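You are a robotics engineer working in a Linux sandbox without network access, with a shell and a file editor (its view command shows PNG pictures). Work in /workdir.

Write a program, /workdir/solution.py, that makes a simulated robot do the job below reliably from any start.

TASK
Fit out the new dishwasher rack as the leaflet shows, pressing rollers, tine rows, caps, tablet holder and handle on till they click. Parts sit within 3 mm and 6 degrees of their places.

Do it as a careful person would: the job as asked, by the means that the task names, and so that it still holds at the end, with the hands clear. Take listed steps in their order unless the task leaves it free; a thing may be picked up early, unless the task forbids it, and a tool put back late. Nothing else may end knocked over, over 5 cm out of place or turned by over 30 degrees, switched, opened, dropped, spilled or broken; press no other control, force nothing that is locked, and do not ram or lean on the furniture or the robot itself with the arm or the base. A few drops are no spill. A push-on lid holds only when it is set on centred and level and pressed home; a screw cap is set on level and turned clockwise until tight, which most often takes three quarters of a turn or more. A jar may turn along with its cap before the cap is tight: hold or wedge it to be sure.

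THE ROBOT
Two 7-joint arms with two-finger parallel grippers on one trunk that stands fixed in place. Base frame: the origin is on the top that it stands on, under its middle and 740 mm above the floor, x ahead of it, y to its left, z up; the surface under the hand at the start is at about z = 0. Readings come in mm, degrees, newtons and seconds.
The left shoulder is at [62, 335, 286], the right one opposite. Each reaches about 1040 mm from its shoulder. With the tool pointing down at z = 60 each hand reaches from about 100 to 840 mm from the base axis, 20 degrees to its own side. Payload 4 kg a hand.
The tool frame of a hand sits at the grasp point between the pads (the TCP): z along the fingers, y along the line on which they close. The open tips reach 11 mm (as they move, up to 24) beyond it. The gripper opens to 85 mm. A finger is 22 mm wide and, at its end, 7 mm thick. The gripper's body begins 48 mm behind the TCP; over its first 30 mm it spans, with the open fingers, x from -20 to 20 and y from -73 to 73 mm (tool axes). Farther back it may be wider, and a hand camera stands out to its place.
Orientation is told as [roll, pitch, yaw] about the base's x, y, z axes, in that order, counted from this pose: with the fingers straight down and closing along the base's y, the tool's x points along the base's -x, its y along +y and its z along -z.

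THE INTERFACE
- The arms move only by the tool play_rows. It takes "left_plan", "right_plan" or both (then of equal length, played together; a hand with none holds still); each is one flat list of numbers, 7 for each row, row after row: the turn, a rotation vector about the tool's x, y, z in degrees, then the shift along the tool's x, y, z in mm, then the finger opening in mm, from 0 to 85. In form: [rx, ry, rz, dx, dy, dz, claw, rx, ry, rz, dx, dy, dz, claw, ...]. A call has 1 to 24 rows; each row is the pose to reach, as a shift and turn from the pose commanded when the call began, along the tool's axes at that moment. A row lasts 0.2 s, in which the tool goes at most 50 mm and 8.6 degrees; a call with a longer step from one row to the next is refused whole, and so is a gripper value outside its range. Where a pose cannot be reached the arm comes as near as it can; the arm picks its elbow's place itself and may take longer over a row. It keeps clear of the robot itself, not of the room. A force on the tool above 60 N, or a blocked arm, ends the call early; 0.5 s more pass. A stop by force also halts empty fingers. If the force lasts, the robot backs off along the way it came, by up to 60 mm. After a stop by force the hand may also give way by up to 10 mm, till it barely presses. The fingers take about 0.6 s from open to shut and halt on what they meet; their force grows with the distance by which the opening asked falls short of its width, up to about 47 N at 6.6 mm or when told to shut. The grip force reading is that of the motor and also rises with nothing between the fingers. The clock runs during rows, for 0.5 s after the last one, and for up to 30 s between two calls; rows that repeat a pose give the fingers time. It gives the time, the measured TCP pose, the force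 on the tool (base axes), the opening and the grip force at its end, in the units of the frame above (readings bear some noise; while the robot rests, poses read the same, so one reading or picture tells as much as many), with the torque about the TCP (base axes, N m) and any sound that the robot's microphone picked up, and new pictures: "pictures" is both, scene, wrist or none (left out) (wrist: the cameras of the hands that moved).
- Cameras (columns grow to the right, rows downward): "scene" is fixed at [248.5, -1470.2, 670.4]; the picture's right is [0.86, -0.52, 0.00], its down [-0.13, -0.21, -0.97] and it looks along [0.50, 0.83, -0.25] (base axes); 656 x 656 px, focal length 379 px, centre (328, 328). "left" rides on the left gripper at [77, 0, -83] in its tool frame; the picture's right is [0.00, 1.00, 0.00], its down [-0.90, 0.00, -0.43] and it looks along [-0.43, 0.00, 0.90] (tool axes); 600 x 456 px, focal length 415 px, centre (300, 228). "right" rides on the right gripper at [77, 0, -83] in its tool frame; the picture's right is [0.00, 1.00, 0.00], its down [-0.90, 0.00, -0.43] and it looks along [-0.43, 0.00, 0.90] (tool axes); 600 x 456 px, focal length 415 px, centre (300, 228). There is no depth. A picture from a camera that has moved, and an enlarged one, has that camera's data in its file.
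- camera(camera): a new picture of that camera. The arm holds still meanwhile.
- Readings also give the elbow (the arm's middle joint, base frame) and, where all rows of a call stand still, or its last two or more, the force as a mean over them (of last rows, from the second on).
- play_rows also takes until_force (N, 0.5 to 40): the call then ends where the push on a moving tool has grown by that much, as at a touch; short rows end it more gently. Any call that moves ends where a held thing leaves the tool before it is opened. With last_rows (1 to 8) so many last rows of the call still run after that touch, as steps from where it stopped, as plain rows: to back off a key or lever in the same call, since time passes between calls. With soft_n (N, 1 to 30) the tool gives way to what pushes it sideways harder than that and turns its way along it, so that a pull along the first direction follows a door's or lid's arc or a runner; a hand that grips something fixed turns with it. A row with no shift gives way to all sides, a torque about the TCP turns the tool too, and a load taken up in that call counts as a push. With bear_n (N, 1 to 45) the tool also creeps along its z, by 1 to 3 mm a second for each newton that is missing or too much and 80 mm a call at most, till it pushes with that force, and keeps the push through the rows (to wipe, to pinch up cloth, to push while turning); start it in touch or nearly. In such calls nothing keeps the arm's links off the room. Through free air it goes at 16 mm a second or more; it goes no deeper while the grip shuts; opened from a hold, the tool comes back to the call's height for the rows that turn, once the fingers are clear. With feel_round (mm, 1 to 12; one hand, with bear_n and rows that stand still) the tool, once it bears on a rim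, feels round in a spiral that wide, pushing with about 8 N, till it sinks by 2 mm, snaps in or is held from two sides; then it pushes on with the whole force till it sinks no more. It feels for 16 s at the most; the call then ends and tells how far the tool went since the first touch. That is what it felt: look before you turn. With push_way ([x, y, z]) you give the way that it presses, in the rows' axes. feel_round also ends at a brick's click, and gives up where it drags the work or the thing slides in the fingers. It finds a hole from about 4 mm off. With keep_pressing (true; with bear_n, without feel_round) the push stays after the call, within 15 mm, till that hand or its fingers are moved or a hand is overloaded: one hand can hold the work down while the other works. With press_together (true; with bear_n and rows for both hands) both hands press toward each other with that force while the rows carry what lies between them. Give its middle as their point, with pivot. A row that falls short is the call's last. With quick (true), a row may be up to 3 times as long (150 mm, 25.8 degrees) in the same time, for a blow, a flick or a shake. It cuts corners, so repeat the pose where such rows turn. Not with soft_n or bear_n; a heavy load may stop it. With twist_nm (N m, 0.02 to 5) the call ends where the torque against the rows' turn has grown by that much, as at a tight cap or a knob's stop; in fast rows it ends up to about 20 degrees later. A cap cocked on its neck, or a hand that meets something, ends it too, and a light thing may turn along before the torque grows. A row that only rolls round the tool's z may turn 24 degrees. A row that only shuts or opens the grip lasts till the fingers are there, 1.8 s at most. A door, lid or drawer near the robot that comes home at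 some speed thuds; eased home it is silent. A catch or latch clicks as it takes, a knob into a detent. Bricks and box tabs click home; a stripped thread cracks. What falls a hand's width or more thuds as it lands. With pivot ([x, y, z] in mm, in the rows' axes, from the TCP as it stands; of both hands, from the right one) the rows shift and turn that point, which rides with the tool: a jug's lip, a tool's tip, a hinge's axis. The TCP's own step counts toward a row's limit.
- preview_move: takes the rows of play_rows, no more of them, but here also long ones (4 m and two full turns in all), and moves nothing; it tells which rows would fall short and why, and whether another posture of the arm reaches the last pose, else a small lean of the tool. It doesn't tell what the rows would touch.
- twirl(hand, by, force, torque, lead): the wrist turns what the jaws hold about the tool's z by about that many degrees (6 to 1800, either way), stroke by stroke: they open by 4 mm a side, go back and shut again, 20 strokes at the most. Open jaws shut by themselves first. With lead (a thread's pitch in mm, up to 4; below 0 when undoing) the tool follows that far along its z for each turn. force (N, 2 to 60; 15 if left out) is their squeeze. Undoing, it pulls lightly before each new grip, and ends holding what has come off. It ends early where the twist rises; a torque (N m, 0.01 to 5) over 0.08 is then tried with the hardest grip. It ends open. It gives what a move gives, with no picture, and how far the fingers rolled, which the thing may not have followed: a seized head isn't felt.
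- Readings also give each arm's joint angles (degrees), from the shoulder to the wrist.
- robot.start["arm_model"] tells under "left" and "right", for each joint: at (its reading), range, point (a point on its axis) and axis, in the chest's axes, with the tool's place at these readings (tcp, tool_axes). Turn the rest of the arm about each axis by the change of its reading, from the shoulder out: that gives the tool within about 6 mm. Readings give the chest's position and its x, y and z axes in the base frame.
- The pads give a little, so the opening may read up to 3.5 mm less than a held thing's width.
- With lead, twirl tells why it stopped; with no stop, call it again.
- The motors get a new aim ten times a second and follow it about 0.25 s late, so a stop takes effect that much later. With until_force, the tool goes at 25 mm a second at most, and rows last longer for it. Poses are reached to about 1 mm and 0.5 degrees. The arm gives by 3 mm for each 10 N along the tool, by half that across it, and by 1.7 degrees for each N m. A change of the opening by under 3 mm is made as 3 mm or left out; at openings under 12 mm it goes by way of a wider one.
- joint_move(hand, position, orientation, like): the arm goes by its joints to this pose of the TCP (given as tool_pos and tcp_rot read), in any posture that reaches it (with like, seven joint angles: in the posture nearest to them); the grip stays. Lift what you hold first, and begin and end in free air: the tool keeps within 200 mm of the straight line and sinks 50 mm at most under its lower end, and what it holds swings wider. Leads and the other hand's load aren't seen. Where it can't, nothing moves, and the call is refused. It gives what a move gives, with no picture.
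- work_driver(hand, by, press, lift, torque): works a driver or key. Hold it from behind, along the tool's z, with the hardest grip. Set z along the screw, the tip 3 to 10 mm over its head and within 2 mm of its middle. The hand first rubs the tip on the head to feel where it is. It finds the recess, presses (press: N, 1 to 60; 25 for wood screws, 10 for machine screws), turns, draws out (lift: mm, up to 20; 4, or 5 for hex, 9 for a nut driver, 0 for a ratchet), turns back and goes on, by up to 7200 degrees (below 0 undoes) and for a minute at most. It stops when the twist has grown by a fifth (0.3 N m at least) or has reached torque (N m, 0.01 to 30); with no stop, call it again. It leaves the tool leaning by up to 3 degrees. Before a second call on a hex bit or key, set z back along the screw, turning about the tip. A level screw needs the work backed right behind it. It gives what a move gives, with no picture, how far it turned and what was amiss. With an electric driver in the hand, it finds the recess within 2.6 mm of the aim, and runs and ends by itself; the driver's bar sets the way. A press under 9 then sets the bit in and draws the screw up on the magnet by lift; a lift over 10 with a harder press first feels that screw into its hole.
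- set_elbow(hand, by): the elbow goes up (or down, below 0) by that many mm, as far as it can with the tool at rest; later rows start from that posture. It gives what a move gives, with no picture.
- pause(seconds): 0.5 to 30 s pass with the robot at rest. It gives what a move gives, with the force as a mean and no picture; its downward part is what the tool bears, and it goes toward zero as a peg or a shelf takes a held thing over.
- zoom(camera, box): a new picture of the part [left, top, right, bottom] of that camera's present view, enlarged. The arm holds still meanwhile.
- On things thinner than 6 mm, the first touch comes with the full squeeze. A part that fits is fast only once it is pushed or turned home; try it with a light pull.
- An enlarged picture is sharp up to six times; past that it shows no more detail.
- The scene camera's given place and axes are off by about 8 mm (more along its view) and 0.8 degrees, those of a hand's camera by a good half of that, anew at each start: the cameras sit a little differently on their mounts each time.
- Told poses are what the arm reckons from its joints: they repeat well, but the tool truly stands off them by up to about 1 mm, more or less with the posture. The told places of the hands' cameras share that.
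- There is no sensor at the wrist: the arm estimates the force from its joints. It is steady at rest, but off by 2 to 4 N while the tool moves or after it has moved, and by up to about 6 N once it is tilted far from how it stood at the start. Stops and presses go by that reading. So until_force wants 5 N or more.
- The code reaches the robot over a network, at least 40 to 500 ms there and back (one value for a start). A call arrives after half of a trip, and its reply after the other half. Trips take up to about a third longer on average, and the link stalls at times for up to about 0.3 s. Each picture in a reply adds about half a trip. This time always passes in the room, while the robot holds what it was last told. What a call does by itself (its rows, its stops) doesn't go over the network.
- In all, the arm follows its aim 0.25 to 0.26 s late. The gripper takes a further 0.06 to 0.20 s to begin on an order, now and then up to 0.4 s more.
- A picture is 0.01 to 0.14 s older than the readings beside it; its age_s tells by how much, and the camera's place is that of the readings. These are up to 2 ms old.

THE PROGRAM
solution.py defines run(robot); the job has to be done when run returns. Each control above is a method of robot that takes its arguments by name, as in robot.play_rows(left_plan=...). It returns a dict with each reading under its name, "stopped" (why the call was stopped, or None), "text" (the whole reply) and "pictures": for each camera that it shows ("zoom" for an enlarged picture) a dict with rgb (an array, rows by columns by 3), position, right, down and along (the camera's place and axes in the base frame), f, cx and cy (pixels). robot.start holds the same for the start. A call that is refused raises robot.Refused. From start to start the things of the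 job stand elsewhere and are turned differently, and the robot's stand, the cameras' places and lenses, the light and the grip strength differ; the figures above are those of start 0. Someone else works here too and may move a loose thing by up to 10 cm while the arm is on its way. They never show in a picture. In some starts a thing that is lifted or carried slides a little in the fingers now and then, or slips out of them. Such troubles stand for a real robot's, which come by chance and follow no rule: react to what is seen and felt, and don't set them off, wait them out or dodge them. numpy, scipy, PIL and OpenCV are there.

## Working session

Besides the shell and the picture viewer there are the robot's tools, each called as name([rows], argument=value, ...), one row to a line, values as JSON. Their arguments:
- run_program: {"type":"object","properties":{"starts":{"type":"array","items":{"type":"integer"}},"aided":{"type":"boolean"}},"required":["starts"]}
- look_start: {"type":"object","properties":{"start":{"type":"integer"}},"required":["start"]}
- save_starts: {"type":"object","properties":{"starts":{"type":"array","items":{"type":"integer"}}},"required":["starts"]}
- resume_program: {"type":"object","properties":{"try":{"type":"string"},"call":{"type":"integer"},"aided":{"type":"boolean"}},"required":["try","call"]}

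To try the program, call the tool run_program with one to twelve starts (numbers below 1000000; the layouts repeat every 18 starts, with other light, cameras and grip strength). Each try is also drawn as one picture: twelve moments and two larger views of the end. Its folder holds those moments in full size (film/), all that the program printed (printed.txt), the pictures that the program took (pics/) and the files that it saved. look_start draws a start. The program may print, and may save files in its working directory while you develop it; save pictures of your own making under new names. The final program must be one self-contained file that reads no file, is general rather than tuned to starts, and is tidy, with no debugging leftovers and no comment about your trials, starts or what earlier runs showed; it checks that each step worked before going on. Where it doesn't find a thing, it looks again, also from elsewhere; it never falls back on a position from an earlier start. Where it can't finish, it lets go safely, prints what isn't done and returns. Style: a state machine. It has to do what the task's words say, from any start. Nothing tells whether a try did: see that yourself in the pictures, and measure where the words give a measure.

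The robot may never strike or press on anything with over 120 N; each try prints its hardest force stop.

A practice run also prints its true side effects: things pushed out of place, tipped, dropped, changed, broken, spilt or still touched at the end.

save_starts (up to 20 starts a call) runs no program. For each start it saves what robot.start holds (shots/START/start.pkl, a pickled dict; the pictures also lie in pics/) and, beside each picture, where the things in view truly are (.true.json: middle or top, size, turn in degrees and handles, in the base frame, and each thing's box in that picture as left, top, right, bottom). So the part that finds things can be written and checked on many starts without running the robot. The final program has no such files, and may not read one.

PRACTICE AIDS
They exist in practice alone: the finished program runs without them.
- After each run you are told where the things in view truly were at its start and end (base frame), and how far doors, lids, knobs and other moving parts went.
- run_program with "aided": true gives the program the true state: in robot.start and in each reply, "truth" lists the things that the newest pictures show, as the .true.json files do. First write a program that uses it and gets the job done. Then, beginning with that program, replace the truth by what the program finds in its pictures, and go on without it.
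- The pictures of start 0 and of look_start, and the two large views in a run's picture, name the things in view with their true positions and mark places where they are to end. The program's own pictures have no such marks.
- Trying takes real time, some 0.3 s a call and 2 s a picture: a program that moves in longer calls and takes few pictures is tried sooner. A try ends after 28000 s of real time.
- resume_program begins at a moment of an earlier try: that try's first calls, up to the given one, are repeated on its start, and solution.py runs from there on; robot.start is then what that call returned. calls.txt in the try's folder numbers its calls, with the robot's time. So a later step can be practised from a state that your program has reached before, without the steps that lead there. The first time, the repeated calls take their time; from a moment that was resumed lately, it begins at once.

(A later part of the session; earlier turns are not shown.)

```bash
cd /workdir && cat src/80_job*
```

```text
# ---------------------------------------------------------------- the job

PARKED = pose((380, -620, 300), turn(Z, -90) @ POINTING_DOWN)
STEADY = np.array([0.7, 0.7, 0.3, 1, 1, 1.5])
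SEATED = np.array([1, 1, 1.5, 2, 2, 2])
DIP = np.radians([4.6, -8.0, 0.0])
LIGHT_PRESS, MOST_PRESS, MOST_TAMPS, MOST_SETBACKS = 15.0, 50.0, 2, 20


class Job:
    """The state machine. Each state is a method that returns the next state, or None at the end."""

    def __init__(self, robot):
        self.robot, self.hand = robot, Hand(robot)
        self.open_seats, self.taken_seats = [(kind, seat) for kind in LEAFLET_ORDER for seat in kind.seats], {}
        self.scene = self.part = self.plan = self.target = None
        self.setbacks, self.searches, self.checks, self.tries, self.tamps, self.shunned = 0, 0, 0, 0, 0, []

    # ------------------------------------------------------------ helpers

    @property
    def kind(self):
        return self.open_seats[0][0]

    @property
    def host(self):
        """What the next part goes on."""
        return next((part for part in self.scene.fitted if part.kind is self.kind.host), self.scene.rack)

    def seat(self):
        return self.host.pose @ self.open_seats[0][1]

    def setback(self, what, then):
        """Notes that something went wrong, and goes on to a state unless that has happened too often."""
        print(f"{self.kind.name}: {what}" if self.open_seats else what)
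        self.setbacks += 1
        if self.part:
            self.part.setbacks += 1
        if self.setbacks > MOST_SETBACKS:
            raise Stuck("too many setbacks")
        return then

    def overview(self, distance=500, spacing=240, lanes=(-120,), lean=0.0):
        """Pictures that cover the bench."""
        spots = [BENCH_AXES @ (along, across, 0) for k, across in enumerate(lanes)
                 for along in np.arange(970, 200, -spacing)[::(-1) ** k]]
        return [self.hand.look(spot, lean * ACROSS - Z, distance, -ALONG) for spot in spots]

    def close_views(self, part):
        """Pictures of a part from both its broad sides, or from both its ends if it lies, and a little from the robot's side."""
        axis = 2 if abs(part.pose[2, 2]) < 0.7 else int(part.shape.size[:2].argmin())
        way, distance = unit(part.pose[:3, axis] * [1, 1, 0]), 185 + 0.6 * part.shape.reach
        aside = 0.3 * np.cross(Z, way)
        aside *= np.sign(aside @ (part.middle() - SHOULDER))
        return way, [self.hand.look(part.middle(), side * 0.75 * way + aside - Z, distance, part=part) for side in (-1, 1)]

    def look_about(self, spot):
        """Brings the scene up to date round a spot."""
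        self.scene.update([self.hand.look(spot * [1, 1, 0], side * 0.25 * ALONG - Z, 360) for side in (-1, 1)])

    def adopt(self, plan):
        self.plan, self.target = plan, inverse(self.host.pose) @ plan.end

    def goal(self, height=0.0):
        """The tool's pose that puts the held part so high above its next place."""
        where = self.host.pose @ self.target if self.plan.is_seating else self.plan.end
        return shifted(where @ inverse(self.hand.held.pose), height * Z)

    def height(self):
        return self.hand.tool[2, 3] - self.goal()[2, 3]

    def withdraw(self, gap):
        """Opens the fingers and takes them up and away."""
        hand = self.hand
        hand.held = None
        hand.grip(gap)
        clear = shifted(hand.tool, ENTRY * way_out(hand.tool))
        hand.move(clear, step=8.0)
        hand.move(hand.above(clear, HOVER - ENTRY), step=25.0)
        hand.grip(OPEN)

    def touch_top(self, tool, gap):
        """Brings the fingertips down on a part, which they should meet at about this pose."""
        self.hand.grip(gap)
        self.hand.travel(self.hand.above(tool, 20))
        self.hand.creep(shifted(tool, 10 * Z))
        self.hand.touch(14)

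    def on_seat(self):
        """The state that comes next if the part is on its seat, and None if it is not."""
        if self.kind.crown and self.tamps < MOST_TAMPS:
            return self.tamp if self.kind.stands_on(self.part.pose, self.seat()) else None
        return self.count if self.kind.is_at(self.part.pose, self.seat()) else None

    def is_home(self, part, views):
        """Fits a part to the views near its seat, and tells whether it is seen there."""
        part.expect(self.scene.rack.pose @ part.seat, SEATED)
        self.scene.refit(part, views, (3, 1.2, 0.6))
        return part.support > GONE and part.kind.is_at(part.pose, part.anchor)

    # ------------------------------------------------------------ states: finding things

    def park(self):
        """Takes the right arm out of the way."""
        Arm(self.robot, "right").move(shifted(PARKED, (70, 290, 0)), PARKED)
        return self.survey

    def survey(self):
        """Finds the large things, measures the camera's mount on the rack, and finds the parts."""
        hand, views = self.hand, self.overview(lean=0.1 * (self.setbacks % 3))
        hand.camera.balance(views)
        rack = find_rack(views)
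        hand.scene = Scene(rack, [], find_leaflet(views))
        spot = rack.pose[:3, 3] + 20 * Z
        closer = [hand.look(spot, toward - Z, distance, down) for toward, distance, down in (
            (0.5 * ALONG, 380, -ACROSS), (0.5 * ACROSS, 380, ACROSS), (-0.45 * ALONG, 380, -ALONG), (0.3 * ACROSS, 260, -ACROSS))]
        rack.expect(standing(rack.pose), STANDING)
        fit(views + closer, [rack], (), (18, 10, 5, 2.5, 1.2, 0.6), calibrate=True)
        if rack.support < SURE:
            hand.scene, hand.camera.mount, hand.camera.lens = None, hand.camera.told, 1.0
            return self.setback("the rack was not made out", self.survey)
        self.scene = hand.scene = Scene(rack, find_trays(views), find_leaflet(views))
        self.scene.update(views)
        return self.choose

    def choose(self):
        """Picks the loose part to deal with next."""
        if not self.open_seats:
            return self.check
        parts = [part for part in self.scene.loose if part.kind is self.kind]
        if not parts:
            return self.search
        self.part = min(parts, key=lambda part: (
            part.setbacks // 2, not part.is_sure, part.kind.nearest_rest(part.pose)[0], norm(part.middle() - SHOULDER)))
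        return self.inspect

    def search(self):
        """Looks over the whole bench again, each time from elsewhere."""
        ways = [(500, 240, (-120,), 0.0), (340, 150, (-220, 0), 0.0), (400, 190, (-120, 120), 0.4), (300, 130, (-230, -60), -0.3)]
        self.part, self.searches = None, self.searches + 1
        self.scene.update(self.overview(*ways[(self.searches - 1) % len(ways)]))
        if self.searches > 2 * len(ways):
            raise Stuck(f"no {self.kind.name} was found")
        return self.choose

    def look_round(self):
        """Looks from farther off at where the part was last."""
        self.look_about(self.part.middle())
        return self.choose

    def back_off(self):
        """Rises from whatever the hand has met, and looks at what is there."""
        hand, spot = self.hand, self.hand.tool[:3, 3]
        hand.move(hand.above(hand.tool, 30), step=10.0)
        self.setback("the way was blocked", None)
        if not self.scene:
            return self.survey
        self.look_about(spot)
        if hand.held:
            return self.replan if self.part.setbacks % 2 else self.put_aside
        self.shunned += [self.plan.grip] if self.plan else []
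        return self.choose

    def find_rack_again(self):
        """Finds the rack after it has been moved."""
        scene, spot = self.scene, self.scene.rack.pose[:3, 3]
        views = [self.hand.look(spot + side * 60 * ALONG, 0.2 * ACROSS - Z, 430, side * ALONG) for side in (-1, 1)]
        rack = find_rack(views, scene.tall)
        if rack.support > FAINT:
            scene.move_rack(standing(rack.pose))
            scene.follow_rack(views)
        scene.update(views)
        return self.setback("the rack was not where it had been", self.replan if self.hand.held else self.choose)

    def inspect(self):
        """Looks closely at the part from two sides."""
        part, scene = self.part, self.scene
        way, views = self.close_views(part)
        scene.loose.remove(part)
        found = scene.identify(self.kind, [part.pose, *scene.guesses_round(part, views)], views, part.is_turned * part.pose[:3, 2])
        if found.support < (FAINT if part.is_sure else LIKELY) or scene.overlaps(found):
            scene.ruled_out += [] if part.is_sure else [part]
            return self.setback("it is not where it was seen", self.look_round) if part.is_sure else self.look_round
        part.pose, part.is_sure = found.pose, True
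        scene.loose.append(part)
        scene.update(views, part)
        scene.level(part, views)
        if abs(part.pose[2, 2]) < 0.7 and abs(part.pose[:3, 2] @ way) < 0.6:
            return self.setback("it lies otherwise than it seemed", self.inspect)
        return self.prepare

    # ------------------------------------------------------------ states: moving a part

    def prepare(self):
        """Plans the part's next move."""
        if self.on_seat():
            self.scene.loose.remove(self.part)
            self.hand.heard, self.target = "", self.open_seats[0][1]
            return self.on_seat()
        plan = plan_move(self.scene, self.part, self.seat(), self.shunned)
        if not plan:
            return self.setback("no way to take it was found", self.drag)
        self.part.pose = plan.start
        self.adopt(plan)
        return self.grasp

    def drag(self):
        """Drags a part that the fingers cannot get round to where they have more room."""
        spot, shift = plan_drag(self.scene, self.part)
        tool, has_room = plan_touch(self.scene, self.part, spot, 0, 48, self.hand.joints)
        if not has_room:
            self.part.setbacks += 1
            return self.look_round
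        self.touch_top(tool, 0)
        self.hand.creep(shifted(self.hand.tool, shift - 0.7 * Z), force=12.0)
        self.part.pose = shifted(self.part.pose, (self.hand.tool - tool)[:3, 3] * [1, 1, 0])
        self.withdraw(0)
        return self.look_round

    def grasp(self):
        """Makes sure from just above that the part is still there, goes down round it and shuts the fingers."""
        hand, part, plan = self.hand, self.part, self.plan
        tool = part.pose @ plan.grip
        hand.travel(hand.above(shifted(tool, ENTRY * way_out(tool)), HOVER - ENTRY))
        part.expect(part.pose, STEADY)
        self.scene.refit(part, [hand.picture()], (2.5, 1.2, 0.6))
        if part.support < FAINT or apart(part.pose, part.anchor)[0] > 2.5:
            part.pose = part.anchor
            return self.miss("it has moved")
        tool = part.pose @ plan.grip
        hand.grip(plan.start_gap)
        hand.creep(shifted(tool, ENTRY * way_out(tool)))
        hand.creep(tool, step=4.0)
        if apart(hand.tool, tool)[0] > 2.5:
            self.withdraw(plan.start_gap)
            return self.miss("the fingers met something")
        hand.settle(tool)
        hand.grip(plan.hold.width - (4 if self.kind is BASKET else 9))
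        if not -3.0 < hand.width - plan.hold.width < 2.5:
            self.withdraw(plan.start_gap)
            return self.miss("the fingers did not close on it")
        self.scene.loose.remove(part)
        self.tries = 0
        hand.held = Body(part.kind, part.shape, inverse(plan.grip), GRIPPED, in_hand=True)
        hand.creep(shifted(hand.tool, 15 * Z), force=15.0)
        return self.carry

    def miss(self, what):
        self.shunned.append(self.plan.grip)
        return self.setback(what, self.inspect)

    def carry(self):
        """Takes the part to above its next place."""
        hand = self.hand
        hand.travel(hand.above(self.goal(), self.kind.lead + 25))
        view = hand.picture()
        if hand.has_slid(view, self.plan.hold):
            return self.setback("it slid in the fingers", self.replan)
        if not self.plan.is_seating:
            return self.set_down
        if hand.held.support < GONE:
            return self.setback("it is not seen in the fingers", self.put_aside)
        return self.align if self.scene.follow_rack([view]) else self.find_rack_again

    def replan(self, to_seat=True):
        """Plans anew for the part as it is held now."""
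        seat = self.seat() if to_seat else None
        plan = plan_onward(self.scene, self.part, self.plan.hold, inverse(self.hand.held.pose), seat)
        if plan:
            self.adopt(plan)
        elif self.plan.is_seating:
            self.plan.is_seating, self.plan.end = False, self.part.pose
        return self.carry

    def put_aside(self):
        self.shunned.append(self.plan.grip)
        return self.replan(to_seat=False)

    def lose(self):
        """Deals with a part that has left the fingers."""
        hand = self.hand
        self.part.pose = hand.tool @ hand.held.pose
        self.withdraw(hand.gap)
        return self.setback("it slipped out", self.look_round)

    def set_down(self):
        """Sets the part down on the bench, to be taken up anew."""
        hand = self.hand
        hand.creep(self.goal(6))
        hand.creep(self.goal(0.3 if hand.held.support > FAINT else -3), step=1.5)
        self.part.pose = hand.tool @ hand.held.pose
        self.scene.loose.append(self.part)
        self.withdraw(self.plan.end_gap)
        return self.inspect

    # ------------------------------------------------------------ states: fitting a part

    def align(self):
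        """Brings the part to just above its seat, and measures both in one picture."""
        hand = self.hand
        hand.creep(self.goal(self.kind.lead + 8))
        view = hand.picture()
        if hand.has_slid(view, self.plan.hold) or self.height() > self.kind.lead + 14:
            hand.move(hand.above(hand.tool, 20), step=10.0)
            return self.setback("it could not be brought to its seat", self.replan)
        self.scene.follow_rack([view], (2, 0.6))
        if self.kind.host:
            self.scene.follow_part(self.host, [view])
        hand.heard = ""
        return self.press_on if self.kind.crown else self.ease_in

    def press_on(self):
        """Lowers the part till it touches, feels for the seat if need be, and presses lightly, so that it stays put in the grip."""
        hand, lead, snug = self.hand, self.kind.lead, self.kind.snug
        hand.move(self.goal(lead + 3), step=5.0)
        hand.settle(self.goal(lead + 3))
        hand.touch(lead + 6)
        if snug < lead and self.height() > (snug if self.tries else lead - 1.2):
            hand.feel()
        hand.press(min(LIGHT_PRESS, 0.5 * hand.squeeze), self.goal(-1.5)[2, 3])
        return self.release if CLICK in hand.heard else self.judge

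    def ease_in(self):
        """Dips a corner of a part that does not click into its seat, draws it against the walls, rights and lowers it."""
        hand, kind, axes = self.hand, self.kind, self.scene.rack.pose[:3, :3]
        upright = self.host.pose @ self.target
        tilted = nudged(upright, np.r_[0, 0, 0, axes @ DIP])

        def tool(where, aside, height):
            lift = upright[2, 3] + kind.lead + height - apply(where, kind.shape.skin)[:, 2].min()
            return shifted(where, axes @ (aside, aside, lift)) @ inverse(hand.held.pose)

        hand.move(tool(tilted, 2.5, 4), step=8.0)
        hand.settle(tool(tilted, 2.5, 4))
        if (hand.creep(tool(tilted, 2.5, -4), step=1.5) and hand.move(tool(tilted, -1.3, -4), step=1.5)
                and hand.creep(tool(upright, -1.3, -4), step=3.0, force=12.0)):
            hand.move(tool(upright, 0, -4), step=3.0)
            for _ in range(2):
                if self.height() > 2:
                    hand.touch(self.height() + 3, max(1.5, kind.lead / 20))
        return self.judge

    def judge(self):
        """Looks whether the part has gone far enough onto its seat to be let go."""
        hand, view = self.hand, self.hand.picture()
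        hand.has_slid(view, self.plan.hold)
        self.scene.follow_rack([view])
        return self.release if self.kind.stands_on(hand.tool @ hand.held.pose, self.seat(), 2.2) else self.retry

    def retry(self):
        """Lifts a part that has not gone on, to try again or to take it anew; it may be the wrong way up."""
        hand, kind, self.tries = self.hand, self.kind, self.tries + 1
        is_last = self.tries == (2 if kind.crown else 3)
        if is_last and kind in (CAP, HANDLE) and self.height() > kind.lead - 2:
            hand.held.expect(kind.end_for_end(hand.held.pose), GRIPPED)
            self.part.is_turned = True
        hand.move(hand.above(hand.tool, 20), step=10.0)
        return self.setback("it did not go on its seat", self.put_aside if is_last else self.replan)

    def release(self):
        self.part.pose, self.tamps = self.host.pose @ self.target, 0
        self.withdraw(self.plan.end_gap)
        return self.count if CLICK in self.hand.heard else self.verify

    def verify(self):
        """Looks how a part that has not clicked sits on its seat."""
        scene, part = self.scene, self.part
        views = self.close_views(part)[1]
        scene.follow_rack(views, (2, 0.6), [part])
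        part.expect(part.pose, SEATED)
        scene.refit(part, views, (3, 1.2, 0.6))
        if part.support > GONE and self.on_seat():
            return self.on_seat()
        scene.loose.append(part)
        self.shunned += [self.plan.grip] if self.plan else []
        return self.setback("it is not home", self.inspect)

    def tamp(self):
        """Presses the part home from above with the fingertips."""
        hand, (height, gap), self.tamps = self.hand, self.kind.crown, self.tamps + 1
        self.part.pose = self.host.pose @ self.target
        tool = plan_touch(self.scene, self.part, apply(self.part.pose, height * Z), gap, 16, hand.joints)[0]
        self.touch_top(tool, gap)
        hand.press(MOST_PRESS, tool[2, 3] - 3)
        self.withdraw(gap)
        return self.count if CLICK in hand.heard else self.verify

    def count(self):
        """Takes the part as fitted."""
        scene, part = self.scene, self.part
        print(f"fitted a {self.kind.name}")
        if self.kind.crown:
            part.pose = self.host.pose @ self.target
        part.seat = inverse(scene.rack.pose) @ part.pose
        scene.fitted.append(part)
        self.taken_seats[part] = self.open_seats.pop(0)
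        self.setbacks, self.searches, self.tamps, self.shunned = 0, 0, 0, []
        return self.choose

    # ------------------------------------------------------------ states: ending

    def check(self):
        """Looks whether all the parts still sit on the rack."""
        scene, self.part, self.checks = self.scene, None, self.checks + 1
        views = [self.hand.look(scene.rack.pose[:3, 3] + 30 * Z, side * 0.3 * ALONG - Z, 330) for side in (-1, 1)]
        scene.follow_rack(views)
        for part in list(scene.fitted):
            if not (self.is_home(part, views) or self.is_home(part, self.close_views(part)[1])):
                print(f"a {part.kind.name} is no longer on its seat")
                scene.fitted.remove(part)
                self.open_seats.append(self.taken_seats.pop(part))
        return self.choose if self.open_seats and self.checks < 3 else self.finish

    def give_up(self):
        """Sets down what the hand holds."""
        if self.hand.held:
            self.hand.move(self.hand.above(self.hand.tool, 20), step=10.0)
            self.put_aside()
            self.hand.travel(self.hand.above(self.goal(), 30))
            self.set_down()
        return self.finish

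    def finish(self):
        """Takes the hand clear and tells what is left."""
        left = [kind.name for kind, _ in self.open_seats]
        print("not fitted: " + ", ".join(left) if left else "the rack is fitted out")
        self.hand.move(shifted(self.hand.tool, max(250 - self.hand.tool[2, 3], 0) * Z), step=25.0)

    def advance(self, state):
        """Runs a state and gives the next one, also when it breaks off."""
        try:
            return state()
        except Slipped:
            return self.finish if state == self.give_up else self.lose
        except Blocked:
            return self.finish if state == self.give_up else self.back_off
        except (Stuck, self.robot.Refused) as reason:
            print(f"stopping: {reason}")
            return {self.give_up: self.finish, self.finish: None}.get(state, self.give_up)


def run(robot):
    job = Job(robot)
    state = job.park
    while state:
        state = job.advance(state)
```

```bash
cd /workdir && cat src/38_kinds* src/40_scene*
```

```text
# ---------------------------------------------------------------- the parts

UPRIGHT, UPSIDE_DOWN = np.eye(3), turn(X, 180)
Y_UP, X_UP = turn(X, 90), turn(Y, -90)
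LEAST_PLAY = 2.0


class Hold:
    """A way to take a part: the line on which the pads close, the width there, and the patch that they can touch.

    The patch is a box round the middle; a side of zero makes it a line, as on a cylinder.
    """

    def __init__(self, axis, width, middle, patch, cost=0.0):
        self.axis, self.width, self.middle, self.cost = unit(axis), width, np.array(middle, float), cost
        ticks = [spaced(-size / 2, size / 2, 1.0) for size in patch]
        self.patch = self.middle + np.stack(np.meshgrid(*ticks), -1).reshape(-1, 3)
        self.is_line = np.count_nonzero(patch) == 1
        self.gap, self.shut = int(min(round(width + 2 * LEAST_PLAY), OPEN)), round(width - 2)
        self.has_play = self.gap - width > LEAST_PLAY

    def grips(self, shape):
        """The tool's poses, in the part's frame, that hold it well, and their costs."""
        across = frame_along(self.axis)[:, 0]
        far = np.linalg.norm(self.patch - self.middle, axis=1).max()
        tip, step = finger_tip(self.shut), max(1.5, far / 8)
        tools = []
        for angle in np.arange(0, 360, 7.5):
            z = turn(self.axis, angle) @ across
            axes = np.column_stack([np.cross(self.axis, z), self.axis, z])
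            tools += [pose(self.middle + axes @ (aside, 0, depth - tip), axes)
                      for depth in np.arange(16, -far, -step) for aside in (-8, -5, -2.5, 0, 2.5, 5, 8)]
        tools = np.array(tools)
        patch = (self.patch - tools[:, None, :3, 3]) @ tools[:, :3, :3]
        held = (np.abs(patch[..., 0]) < PAD_WIDTH / 2 - 0.5) & (patch[..., 2] < tip - 0.5) & (patch[..., 2] > tip - PAD_LENGTH)
        span = held.sum(1) if self.is_line else np.sqrt(held.sum(1))
        centre = (patch * held[..., None]).sum(1) / np.maximum(held.sum(1), 1)[:, None]
        middle = ((self.middle - tools[:, None, :3, 3]) @ tools[:, :3, :3])[:, 0]
        cost = (self.cost + np.interp(span, (4, 6, 12), (8, 2.1, 0)) + 0.06 * np.abs(centre[:, 0])
                + 0.04 * np.abs(middle[:, 0]) + 0.3 * np.maximum(centre[:, 2] - tip + 5, 0))
        tools, cost = tools[span >= 4], cost[span >= 4]
        points = np.vstack([finger_points(self.gap)[0], PALM_POINTS])
        points = points[points[:, 2] > -55]
        inner = (np.abs(points[:, 1]) < self.gap / 2 + 0.1) & (points[:, 2] > finger_tip(self.gap) - PAD_LENGTH - 0.1)
        room = np.zeros((len(tools), 2))
        for k in range(0, len(tools), 100):
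            distance = shape.room(placed(tools[k:k + 100], points), 2.0)
            room[k:k + 100] = np.column_stack([distance[:, inner].min(1), distance[:, ~inner].min(1)])
        fits = (room[:, 0] > (self.gap - self.width) / 2 - 0.4) & (room[:, 1] > -0.1)
        tools, cost = tools[fits], (cost + 0.6 * (2 - room[:, 1]))[fits]
        return np.vstack([tools, tools @ pose(rotation=turn(Z, 180))]), np.tile(cost, 2)


class Kind:
    """A kind of part: its shape, the ways in which it rests and is held, and its seats on the rack or on its host.

    Its rests are listed by how many quarter turns they are from upright, and topples tells how unlikely it is to be
    found upside down. Its seat begins to guide it at the height lead above home, and lets it sink freely to below snug.
    One that clicks has a crown: the height at which the fingertips can press on it, and their gap for that.
    """

    def __init__(self, name, shape, rests, holds, seats, lead, snug, crown=None, is_round=False, topples=0.15, host=None):
        self.name, self.shape, self.holds, self.host = name, shape, holds, host
        self.lead, self.snug, self.crown, self.is_round, self.topples = lead, snug, crown, is_round, topples
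        self.rests = [pose((0, 0, -(shape.skin @ r[2]).min()), r) for r in rests]
        self.seats = [pose(seat) for seat in seats]
        self.spins = np.array([pose(rotation=turn(Z, a)) for a in range(0, 360, 15 if is_round else 180)])
        self.area = min(silhouette(apply(rest, shape.corners)[..., :2] + 100, (200, 200)).sum() for rest in self.rests)

    def grips(self):
        """All its grips: the tool's poses, the costs, and the number of each one's hold."""
        found = [hold.grips(self.shape) for hold in self.holds]
        return (*(np.concatenate(column) for column in zip(*found)),
                np.concatenate([np.full(len(f[0]), k) for k, f in enumerate(found)]))

    def same_turn(self, a, b):
        """The angle between two of its poses, less what its symmetry allows."""
        if self.is_round:
            return angle_between(a[:3, 2], b[:3, 2])
        return min(apart(a @ spin, b)[1] for spin in self.spins)

    def is_at(self, where, seat):
        return norm(apply(where, self.shape.middle) - apply(seat, self.shape.middle)) < 2.9 and self.same_turn(where, seat) < 5.5

    def stands_on(self, where, seat, slack=1.0):
        """Whether it is so far onto a seat, and so true to it, that a push from above will take it home."""
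        off = apply(where, self.shape.middle) - apply(seat, self.shape.middle)
        righted = pose(rotation=turn_onto(where[:3, 2], Z) @ where[:3, :3])
        return (norm(off[:2]) < 2.5 * slack and -3 < off[2] < self.snug
                and angle_between(where[:3, 2], Z) < 8 * slack and self.same_turn(righted, seat) < 4 * slack)

    def end_for_end(self, where):
        return where @ pose(2 * self.shape.middle[2] * Z, UPSIDE_DOWN)

    def resting(self, rest, yaw, spot):
        """Its pose at rest, with its middle above a spot on a level surface."""
        where = pose(rotation=turn(Z, yaw)) @ rest
        return shifted(where, spot - apply(where, self.shape.middle) * [1, 1, 0])

    def nearest_rest(self, where):
        """The number of the rest that a pose comes nearest to, and that pose levelled to it."""
        options = []
        for number, rest in enumerate(self.rests):
            for spin in self.spins:
                up = where[:3, :3] @ spin[:3, :3] @ rest[2, :3]
                options.append((angle_between(up, Z), number, turn_onto(up, Z) @ where[:3, :3] @ spin[:3, :3]))
        _, number, rotation = min(options, key=lambda option: option[0])
        return number, pose(apply(where, self.shape.middle) - rotation @ self.shape.middle, rotation)

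    def yaws(self, rest, step):
        """The turns about the vertical that look different in this way of resting."""
        if abs(rest[2, 2]) < 0.9:
            return np.arange(0, 360, step)
        return [0] if self.is_round else np.arange(0, 180, step)


ROLLER = Kind(
    "roller clip", roller_shape(), [UPRIGHT, X_UP, UPSIDE_DOWN],
    [Hold(X, 17, (0, 0, 20), (0, 0, 22)), Hold(Y, 68, (0, 0, 12), (12, 0, 0)), Hold(Y, 17, (0, 0, 27), (0, 0, 8), 1)]
    + [Hold(turn(X, angle) @ Z, 24, (0, 22, 12), (12, 0, 0), 1) for angle in (-30, 0, 30)],
    [np.subtract(peg, 7 * Z) for peg in ROLLER_PEGS], 10, 5.2, (33, 0))
ROW = Kind(
    "tine row", row_shape(), [UPRIGHT, Y_UP],
    [Hold(Y, 12, (0, 0, 25), (24, 0, 18)), Hold(X, 56.5, (0, 0, 30), (0, 0, 30), 4),
     Hold(Z, 35.5, (0, 0, 17.75), (24, 10, 0))],
    ROW_PLACES, 9, 7.0, (35.5, 0))
CAP = Kind(
    "prong cap", cap_shape(), [UPRIGHT, Y_UP, UPSIDE_DOWN],
    [Hold(X, 14, (0, 0, 9), (0, 0, 16)), Hold(Z, 19, (0, 0, 9.5), (9, 9, 0))],
    [np.subtract(top, 11 * Z) for top in PRONG_TOPS], 11, 5.2, (19, 0), is_round=True, topples=0.0)
CUP = Kind(
    "tablet holder", cup_shape(), [UPRIGHT, Y_UP, UPSIDE_DOWN],
    [Hold(X, 38, (0, 0, 14), (0, 0, 26)), Hold(Z, 28, (0, 0, 14), (26, 26, 0), 1)],
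    [CUP_PEG], 8, 8.8, (27.7, 26), is_round=True)
BASKET = Kind(
    "cutlery holder", basket_shape(), [UPRIGHT, Y_UP, X_UP],
    [Hold(X, 56, (0, 0, 44), (0, 30, 34)), Hold(X, 56, (0, 34, 31), (0, 24, 30), 2), Hold(Z, 62, (18, 0, 31), (20, 30, 0), 2)],
    [POCKET], 8, 3.5)
DIVIDER = Kind(
    "cutlery divider", divider_shape(), [UPRIGHT, X_UP @ turn(Z, 27.3), X_UP @ turn(Z, -27.3)],
    [Hold(turn(Z, angle) @ X, 16, (0, 0, 69), (0, 0, 22)) for angle in (0, 63, 90, 117)],
    [3 * Z], 59, 3.5, host=BASKET)
HANDLE = Kind(
    "handle", handle_shape(), [UPRIGHT, Y_UP, UPSIDE_DOWN],
    [Hold(Y, 14, (0, 0, 10), (24, 0, 18)), Hold(X, 85, (0, 0, 10), (0, 0, 19), 3), Hold(Z, 20, (0, 0, 10), (24, 10, 0))],
    [HANDLE_PLACE], 9, 7.0, (20, 0))
LEAFLET_ORDER = [ROLLER, ROW, CAP, CUP, BASKET, DIVIDER, HANDLE]


# ---------------------------------------------------------------- keeping track of the parts

LOOSE = np.array([6, 6, 3, 8, 8, 10])
AT_REST = np.array([3, 3, 0.2, 0.1, 0.1, 5])
NUDGED = np.array([3, 3, 0.5, 0.15, 0.15, 1.5])
PLAY = np.array([1, 1, 0.1, 0.05, 0.05, 0.7])
SURE, LIKELY, FAINT, GONE = 0.66, 0.6, 0.45, 0.33


class Scene:
    """What is known of the bench: the large things, the loose parts and the parts that are fitted."""

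    def __init__(self, rack, trays, leaflet):
        self.rack, self.trays = rack, trays
        self.tall = [Body("robot", ROBOT_FEET, np.eye(4))] + ([leaflet] if leaflet else [])
        self.loose, self.fitted, self.ruled_out = [], [], []

    def bodies(self, without=()):
        return [b for b in (self.rack, *self.trays, *self.tall, *self.loose, *self.fitted) if b not in without]

    def floor(self, spot):
        """The height of the surface on which something at this spot would rest."""
        if (np.abs(apply(inverse(self.rack.pose), spot)[:2]) < (126, 100)).all():
            return 9.0
        inside = [(np.abs(apply(inverse(tray.pose), spot)[:2]) < TRAY_SIZE / 2).all() for tray in self.trays]
        return TRAY_FLOOR if any(inside) else 0.0

    def near(self, spot, reach):
        """The bodies that may hide something at this spot."""
        return [b for b in self.bodies(self.trays) if norm(b.middle() - spot) < b.shape.reach + reach + 80]

    def refit(self, part, views, reaches, without=None):
        others = [other for other in self.near(part.middle(), part.shape.reach) if other is not without]
        views = [view for view in views if view.inside(view.project(part.middle())[0], -60)]
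        part.support = part.creases = part.seen = 0
        if views:
            fit(views, [part], others, reaches)

    def guesses(self, kind, view, evidence, box):
        """The resting poses whose silhouettes match the evidence within a box of the picture best."""
        shape, centre = kind.shape, box[:2] + (box[2:] - 1) / 2
        spot = view.on_level(centre, shape.middle[2] * 0.7)
        cell = max(shape.reach / 45, 0.6) * view.f / view.project(spot)[1]
        half = int(1.15 * shape.reach / max(shape.reach / 45, 0.6)) + 9
        size = np.ceil(box[2:] / cell / 2).astype(int) + half
        warp = np.column_stack([np.eye(2) / cell, size - centre / cell])
        patch = cv2.warpAffine(cv2.GaussianBlur(evidence, (0, 0), 0.4 * cell), warp, tuple(2 * size + 1))
        peaks = []
        for rest in kind.rests:
            for yaw in kind.yaws(rest, 7.5 if shape.reach > 40 else 12):
                where = kind.resting(rest, yaw, spot * [1, 1, 0])
                middle = apply(where, shape.middle)
                hulls = view.project(apply(where, shape.corners))[0] - view.project(middle)[0]
                stencil = silhouette(hulls / cell + half, (2 * half + 1,) * 2)
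                _, best, _, at = cv2.minMaxLoc(match_outline(patch, stencil, 3.0))
                pixel = centre + (np.array(at) + half - size) * cell
                floor = self.floor(view.on_level(pixel, middle[2]))
                peaks.append((best, shifted(where, view.on_level(pixel, middle[2] + floor) - middle)))
        peaks.sort(key=lambda peak: -peak[0])
        chosen = []
        for score, where in peaks:
            alike = any(kind.same_turn(where, other) < 20 and apart(where, other)[0] < shape.reach / 2 for other in chosen)
            if len(chosen) < 4 and not alike and score > max(0.25, 0.75 * peaks[0][0]):
                chosen.append(where)
        return chosen

    def guesses_round(self, part, views):
        """Resting poses for whatever of a part's colour the views show about its place."""
        poses = []
        for view in views:
            alike = [other for other in self.loose + self.fitted if other.kind is part.kind]
            evidence = np.where(view.covered(alike + view.foreground, 2), np.float32(0.25), view.suits(part.shape.colour))
            pixel, depth = view.project(part.middle())
            half = max(8, 0.45 * part.shape.reach) * view.f / depth
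            poses += self.guesses(part.kind, view, evidence, np.r_[pixel - half, 2 * half, 2 * half])[:2]
        return poses

    def discover(self, kind, views):
        """Adds the parts of a kind that the views plainly show and that are not known yet; gives back doubtful finds."""
        doubtful = []
        for view in views:
            suits = view.suits(kind.shape.colour)
            rows, columns = np.mgrid[:view.size[1], :view.size[0]]
            spots = view.on_level(np.dstack([columns, rows]), 10.0)
            pixel_area = (view.project(spots)[1] / view.f) ** 2
            known = [b for b in self.loose + self.fitted if b.kind is kind] + self.tall + view.foreground
            known += [self.rack] if kind is ROW else []
            blind = view.covered(known, 1.5 + view.f / 300) | ~on_bench(spots)
            tried = np.zeros_like(blind)
            for _ in range(14):
                solid = ((suits > 0.5) & ~blind & ~tried).astype(np.uint8)
                count, labels, boxes, _ = cv2.connectedComponentsWithStats(cv2.morphologyEx(solid, cv2.MORPH_CLOSE, np.ones((3, 3))))
                areas = np.bincount(labels.ravel(), pixel_area.ravel(), count) / kind.area
                areas[0] = 0
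                areas[areas > 12] = 0
                if areas.max() < 0.3:
                    break
                blob = int(areas.argmax())
                evidence = np.where(blind, np.float32(0.25), suits)
                best = self.identify(kind, self.guesses(kind, view, evidence, boxes[blob, :4]), views)
                if best and best.support > SURE and not self.overlaps(best):
                    best.is_sure = True
                    self.loose.append(best)
                    blind |= view.covered([best], 1.5 + view.f / 300)
                else:
                    doubtful += [best] if best and best.support > FAINT else []
                    tried |= labels == blob
        return doubtful

    def identify(self, kind, poses, views, hint=np.zeros(3)):
        """The part, fitted from one of these poses or turned end for end, that suits the views best.

        The hint is the direction in which its top is thought to point.
        """
        def tried(where):
            part = Body(kind, kind.shape, where, LOOSE)
            self.refit(part, views, (5, 2.5, 1.2))
            likely = 0.1 * hint @ part.pose[:3, 2] if hint.any() else -kind.topples * (part.pose[2, 2] < -0.7)
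            return merit(part, views, self.near(part.middle(), 0)) + likely, part

        options = [tried(where) for where in poses]
        for _ in range(2):
            options += [tried(kind.end_for_end(part.pose)) for _, part in options[len(options) - len(poses):]]
        return max(options, key=lambda option: option[0], default=(0, None))[1]

    def level(self, part, views):
        """Refines a part's pose, and takes it to be at rest on the floor if the views bear that out."""
        part.expect(part.pose, LOOSE)
        self.refit(part, views, (1.2, 0.6))
        level = part.kind.nearest_rest(part.pose)[1]
        sink = apply(level, part.shape.skin)[:, 2].min() - self.floor(part.middle())
        if part.kind.same_turn(level, part.pose) < 10 and abs(sink) < 2.5:
            rested = Body(part.kind, part.shape, shifted(level, -sink * Z), AT_REST)
            self.refit(rested, views, (1.2, 0.6), part)
            if rested.support > part.support - (0.1 if sink < 0 else 0.04):
                part.pose, part.support = rested.pose, rested.support

    def overlaps(self, part):
        others = [other for other in self.near(part.middle(), 0) if other is not part]
        return any((other.distance(part.skin()) < -1.5).mean() > 0.1 for other in others)

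    def missing(self, kind):
        return len(kind.seats) - sum(part.kind is kind for part in self.loose + self.fitted)

    def update(self, views, spared=None):
        """Refits the things that the views show, forgets parts that are gone, and looks for any that are missing."""
        showing = [view for view in views if view.shows(self.rack, self.tall) > 0.35]
        if showing:
            self.follow_rack(showing)
        for part in list(self.loose):
            showing = [view for view in views if view.shows(part, self.near(part.middle(), 0)) > 0.7]
            if showing and part is not spared:
                part.expect(part.pose, LOOSE)
                self.refit(part, showing, (3, 1.2))
                if part.support < (GONE if part.is_sure else FAINT) or self.overlaps(part):
                    self.loose.remove(part)
                part.is_sure = part.support > (FAINT if part.is_sure else SURE)
        doubtful = [part for part in self.loose if not part.is_sure]
        self.loose = [part for part in self.loose if part.is_sure]
        for kind in LEAFLET_ORDER:
            doubtful += self.discover(kind, views) if self.missing(kind) > 0 else []
        for part in sorted(doubtful, key=lambda part: -part.support):
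            is_new = all(other.kind is not part.kind or norm(other.middle() - part.middle()) > 20 for other in self.ruled_out)
            if is_new and self.missing(part.kind) > 0 and not self.overlaps(part):
                self.loose.append(part)

    def follow_rack(self, views, reaches=(4, 1.5, 0.6), others=()):
        """Refits the rack, with the fitted parts on it, and tells whether it was found near its last place."""
        def tried(where, spread, reaches):
            rack = Body("rack", RACK, standing(where), spread)
            fit(views, [rack], [*self.tall, *self.loose, *self.fitted, *others], reaches)
            return rack

        best = tried(self.rack.pose, NUDGED, reaches)
        if best.support < SURE:
            steps = itertools.product((-18, 0, 18), (-18, 0, 18), [0], [0], [0], np.radians([-5, 0, 5]))
            farther = max((tried(nudged(self.rack.pose, np.array(step)), STANDING, (10, 4)) for step in steps),
                          key=lambda rack: rack.support)
            farther = tried(farther.pose, NUDGED, (4, 1.5, 0.6))
            best = farther if farther.support > max(best.support + 0.1, LIKELY) else best
        if best.support > FAINT:
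            self.move_rack(best.pose)
        return best.support > FAINT

    def follow_part(self, part, views):
        """Refits a part that sits on the rack with some play."""
        part.expect(part.pose, PLAY)
        self.refit(part, views, (2, 0.6))
        if part.support > FAINT:
            part.seat = inverse(self.rack.pose) @ part.pose
        self.move_rack(self.rack.pose)

    def move_rack(self, where):
        self.rack.pose = where
        for part in self.fitted:
            part.pose = where @ part.seat
```

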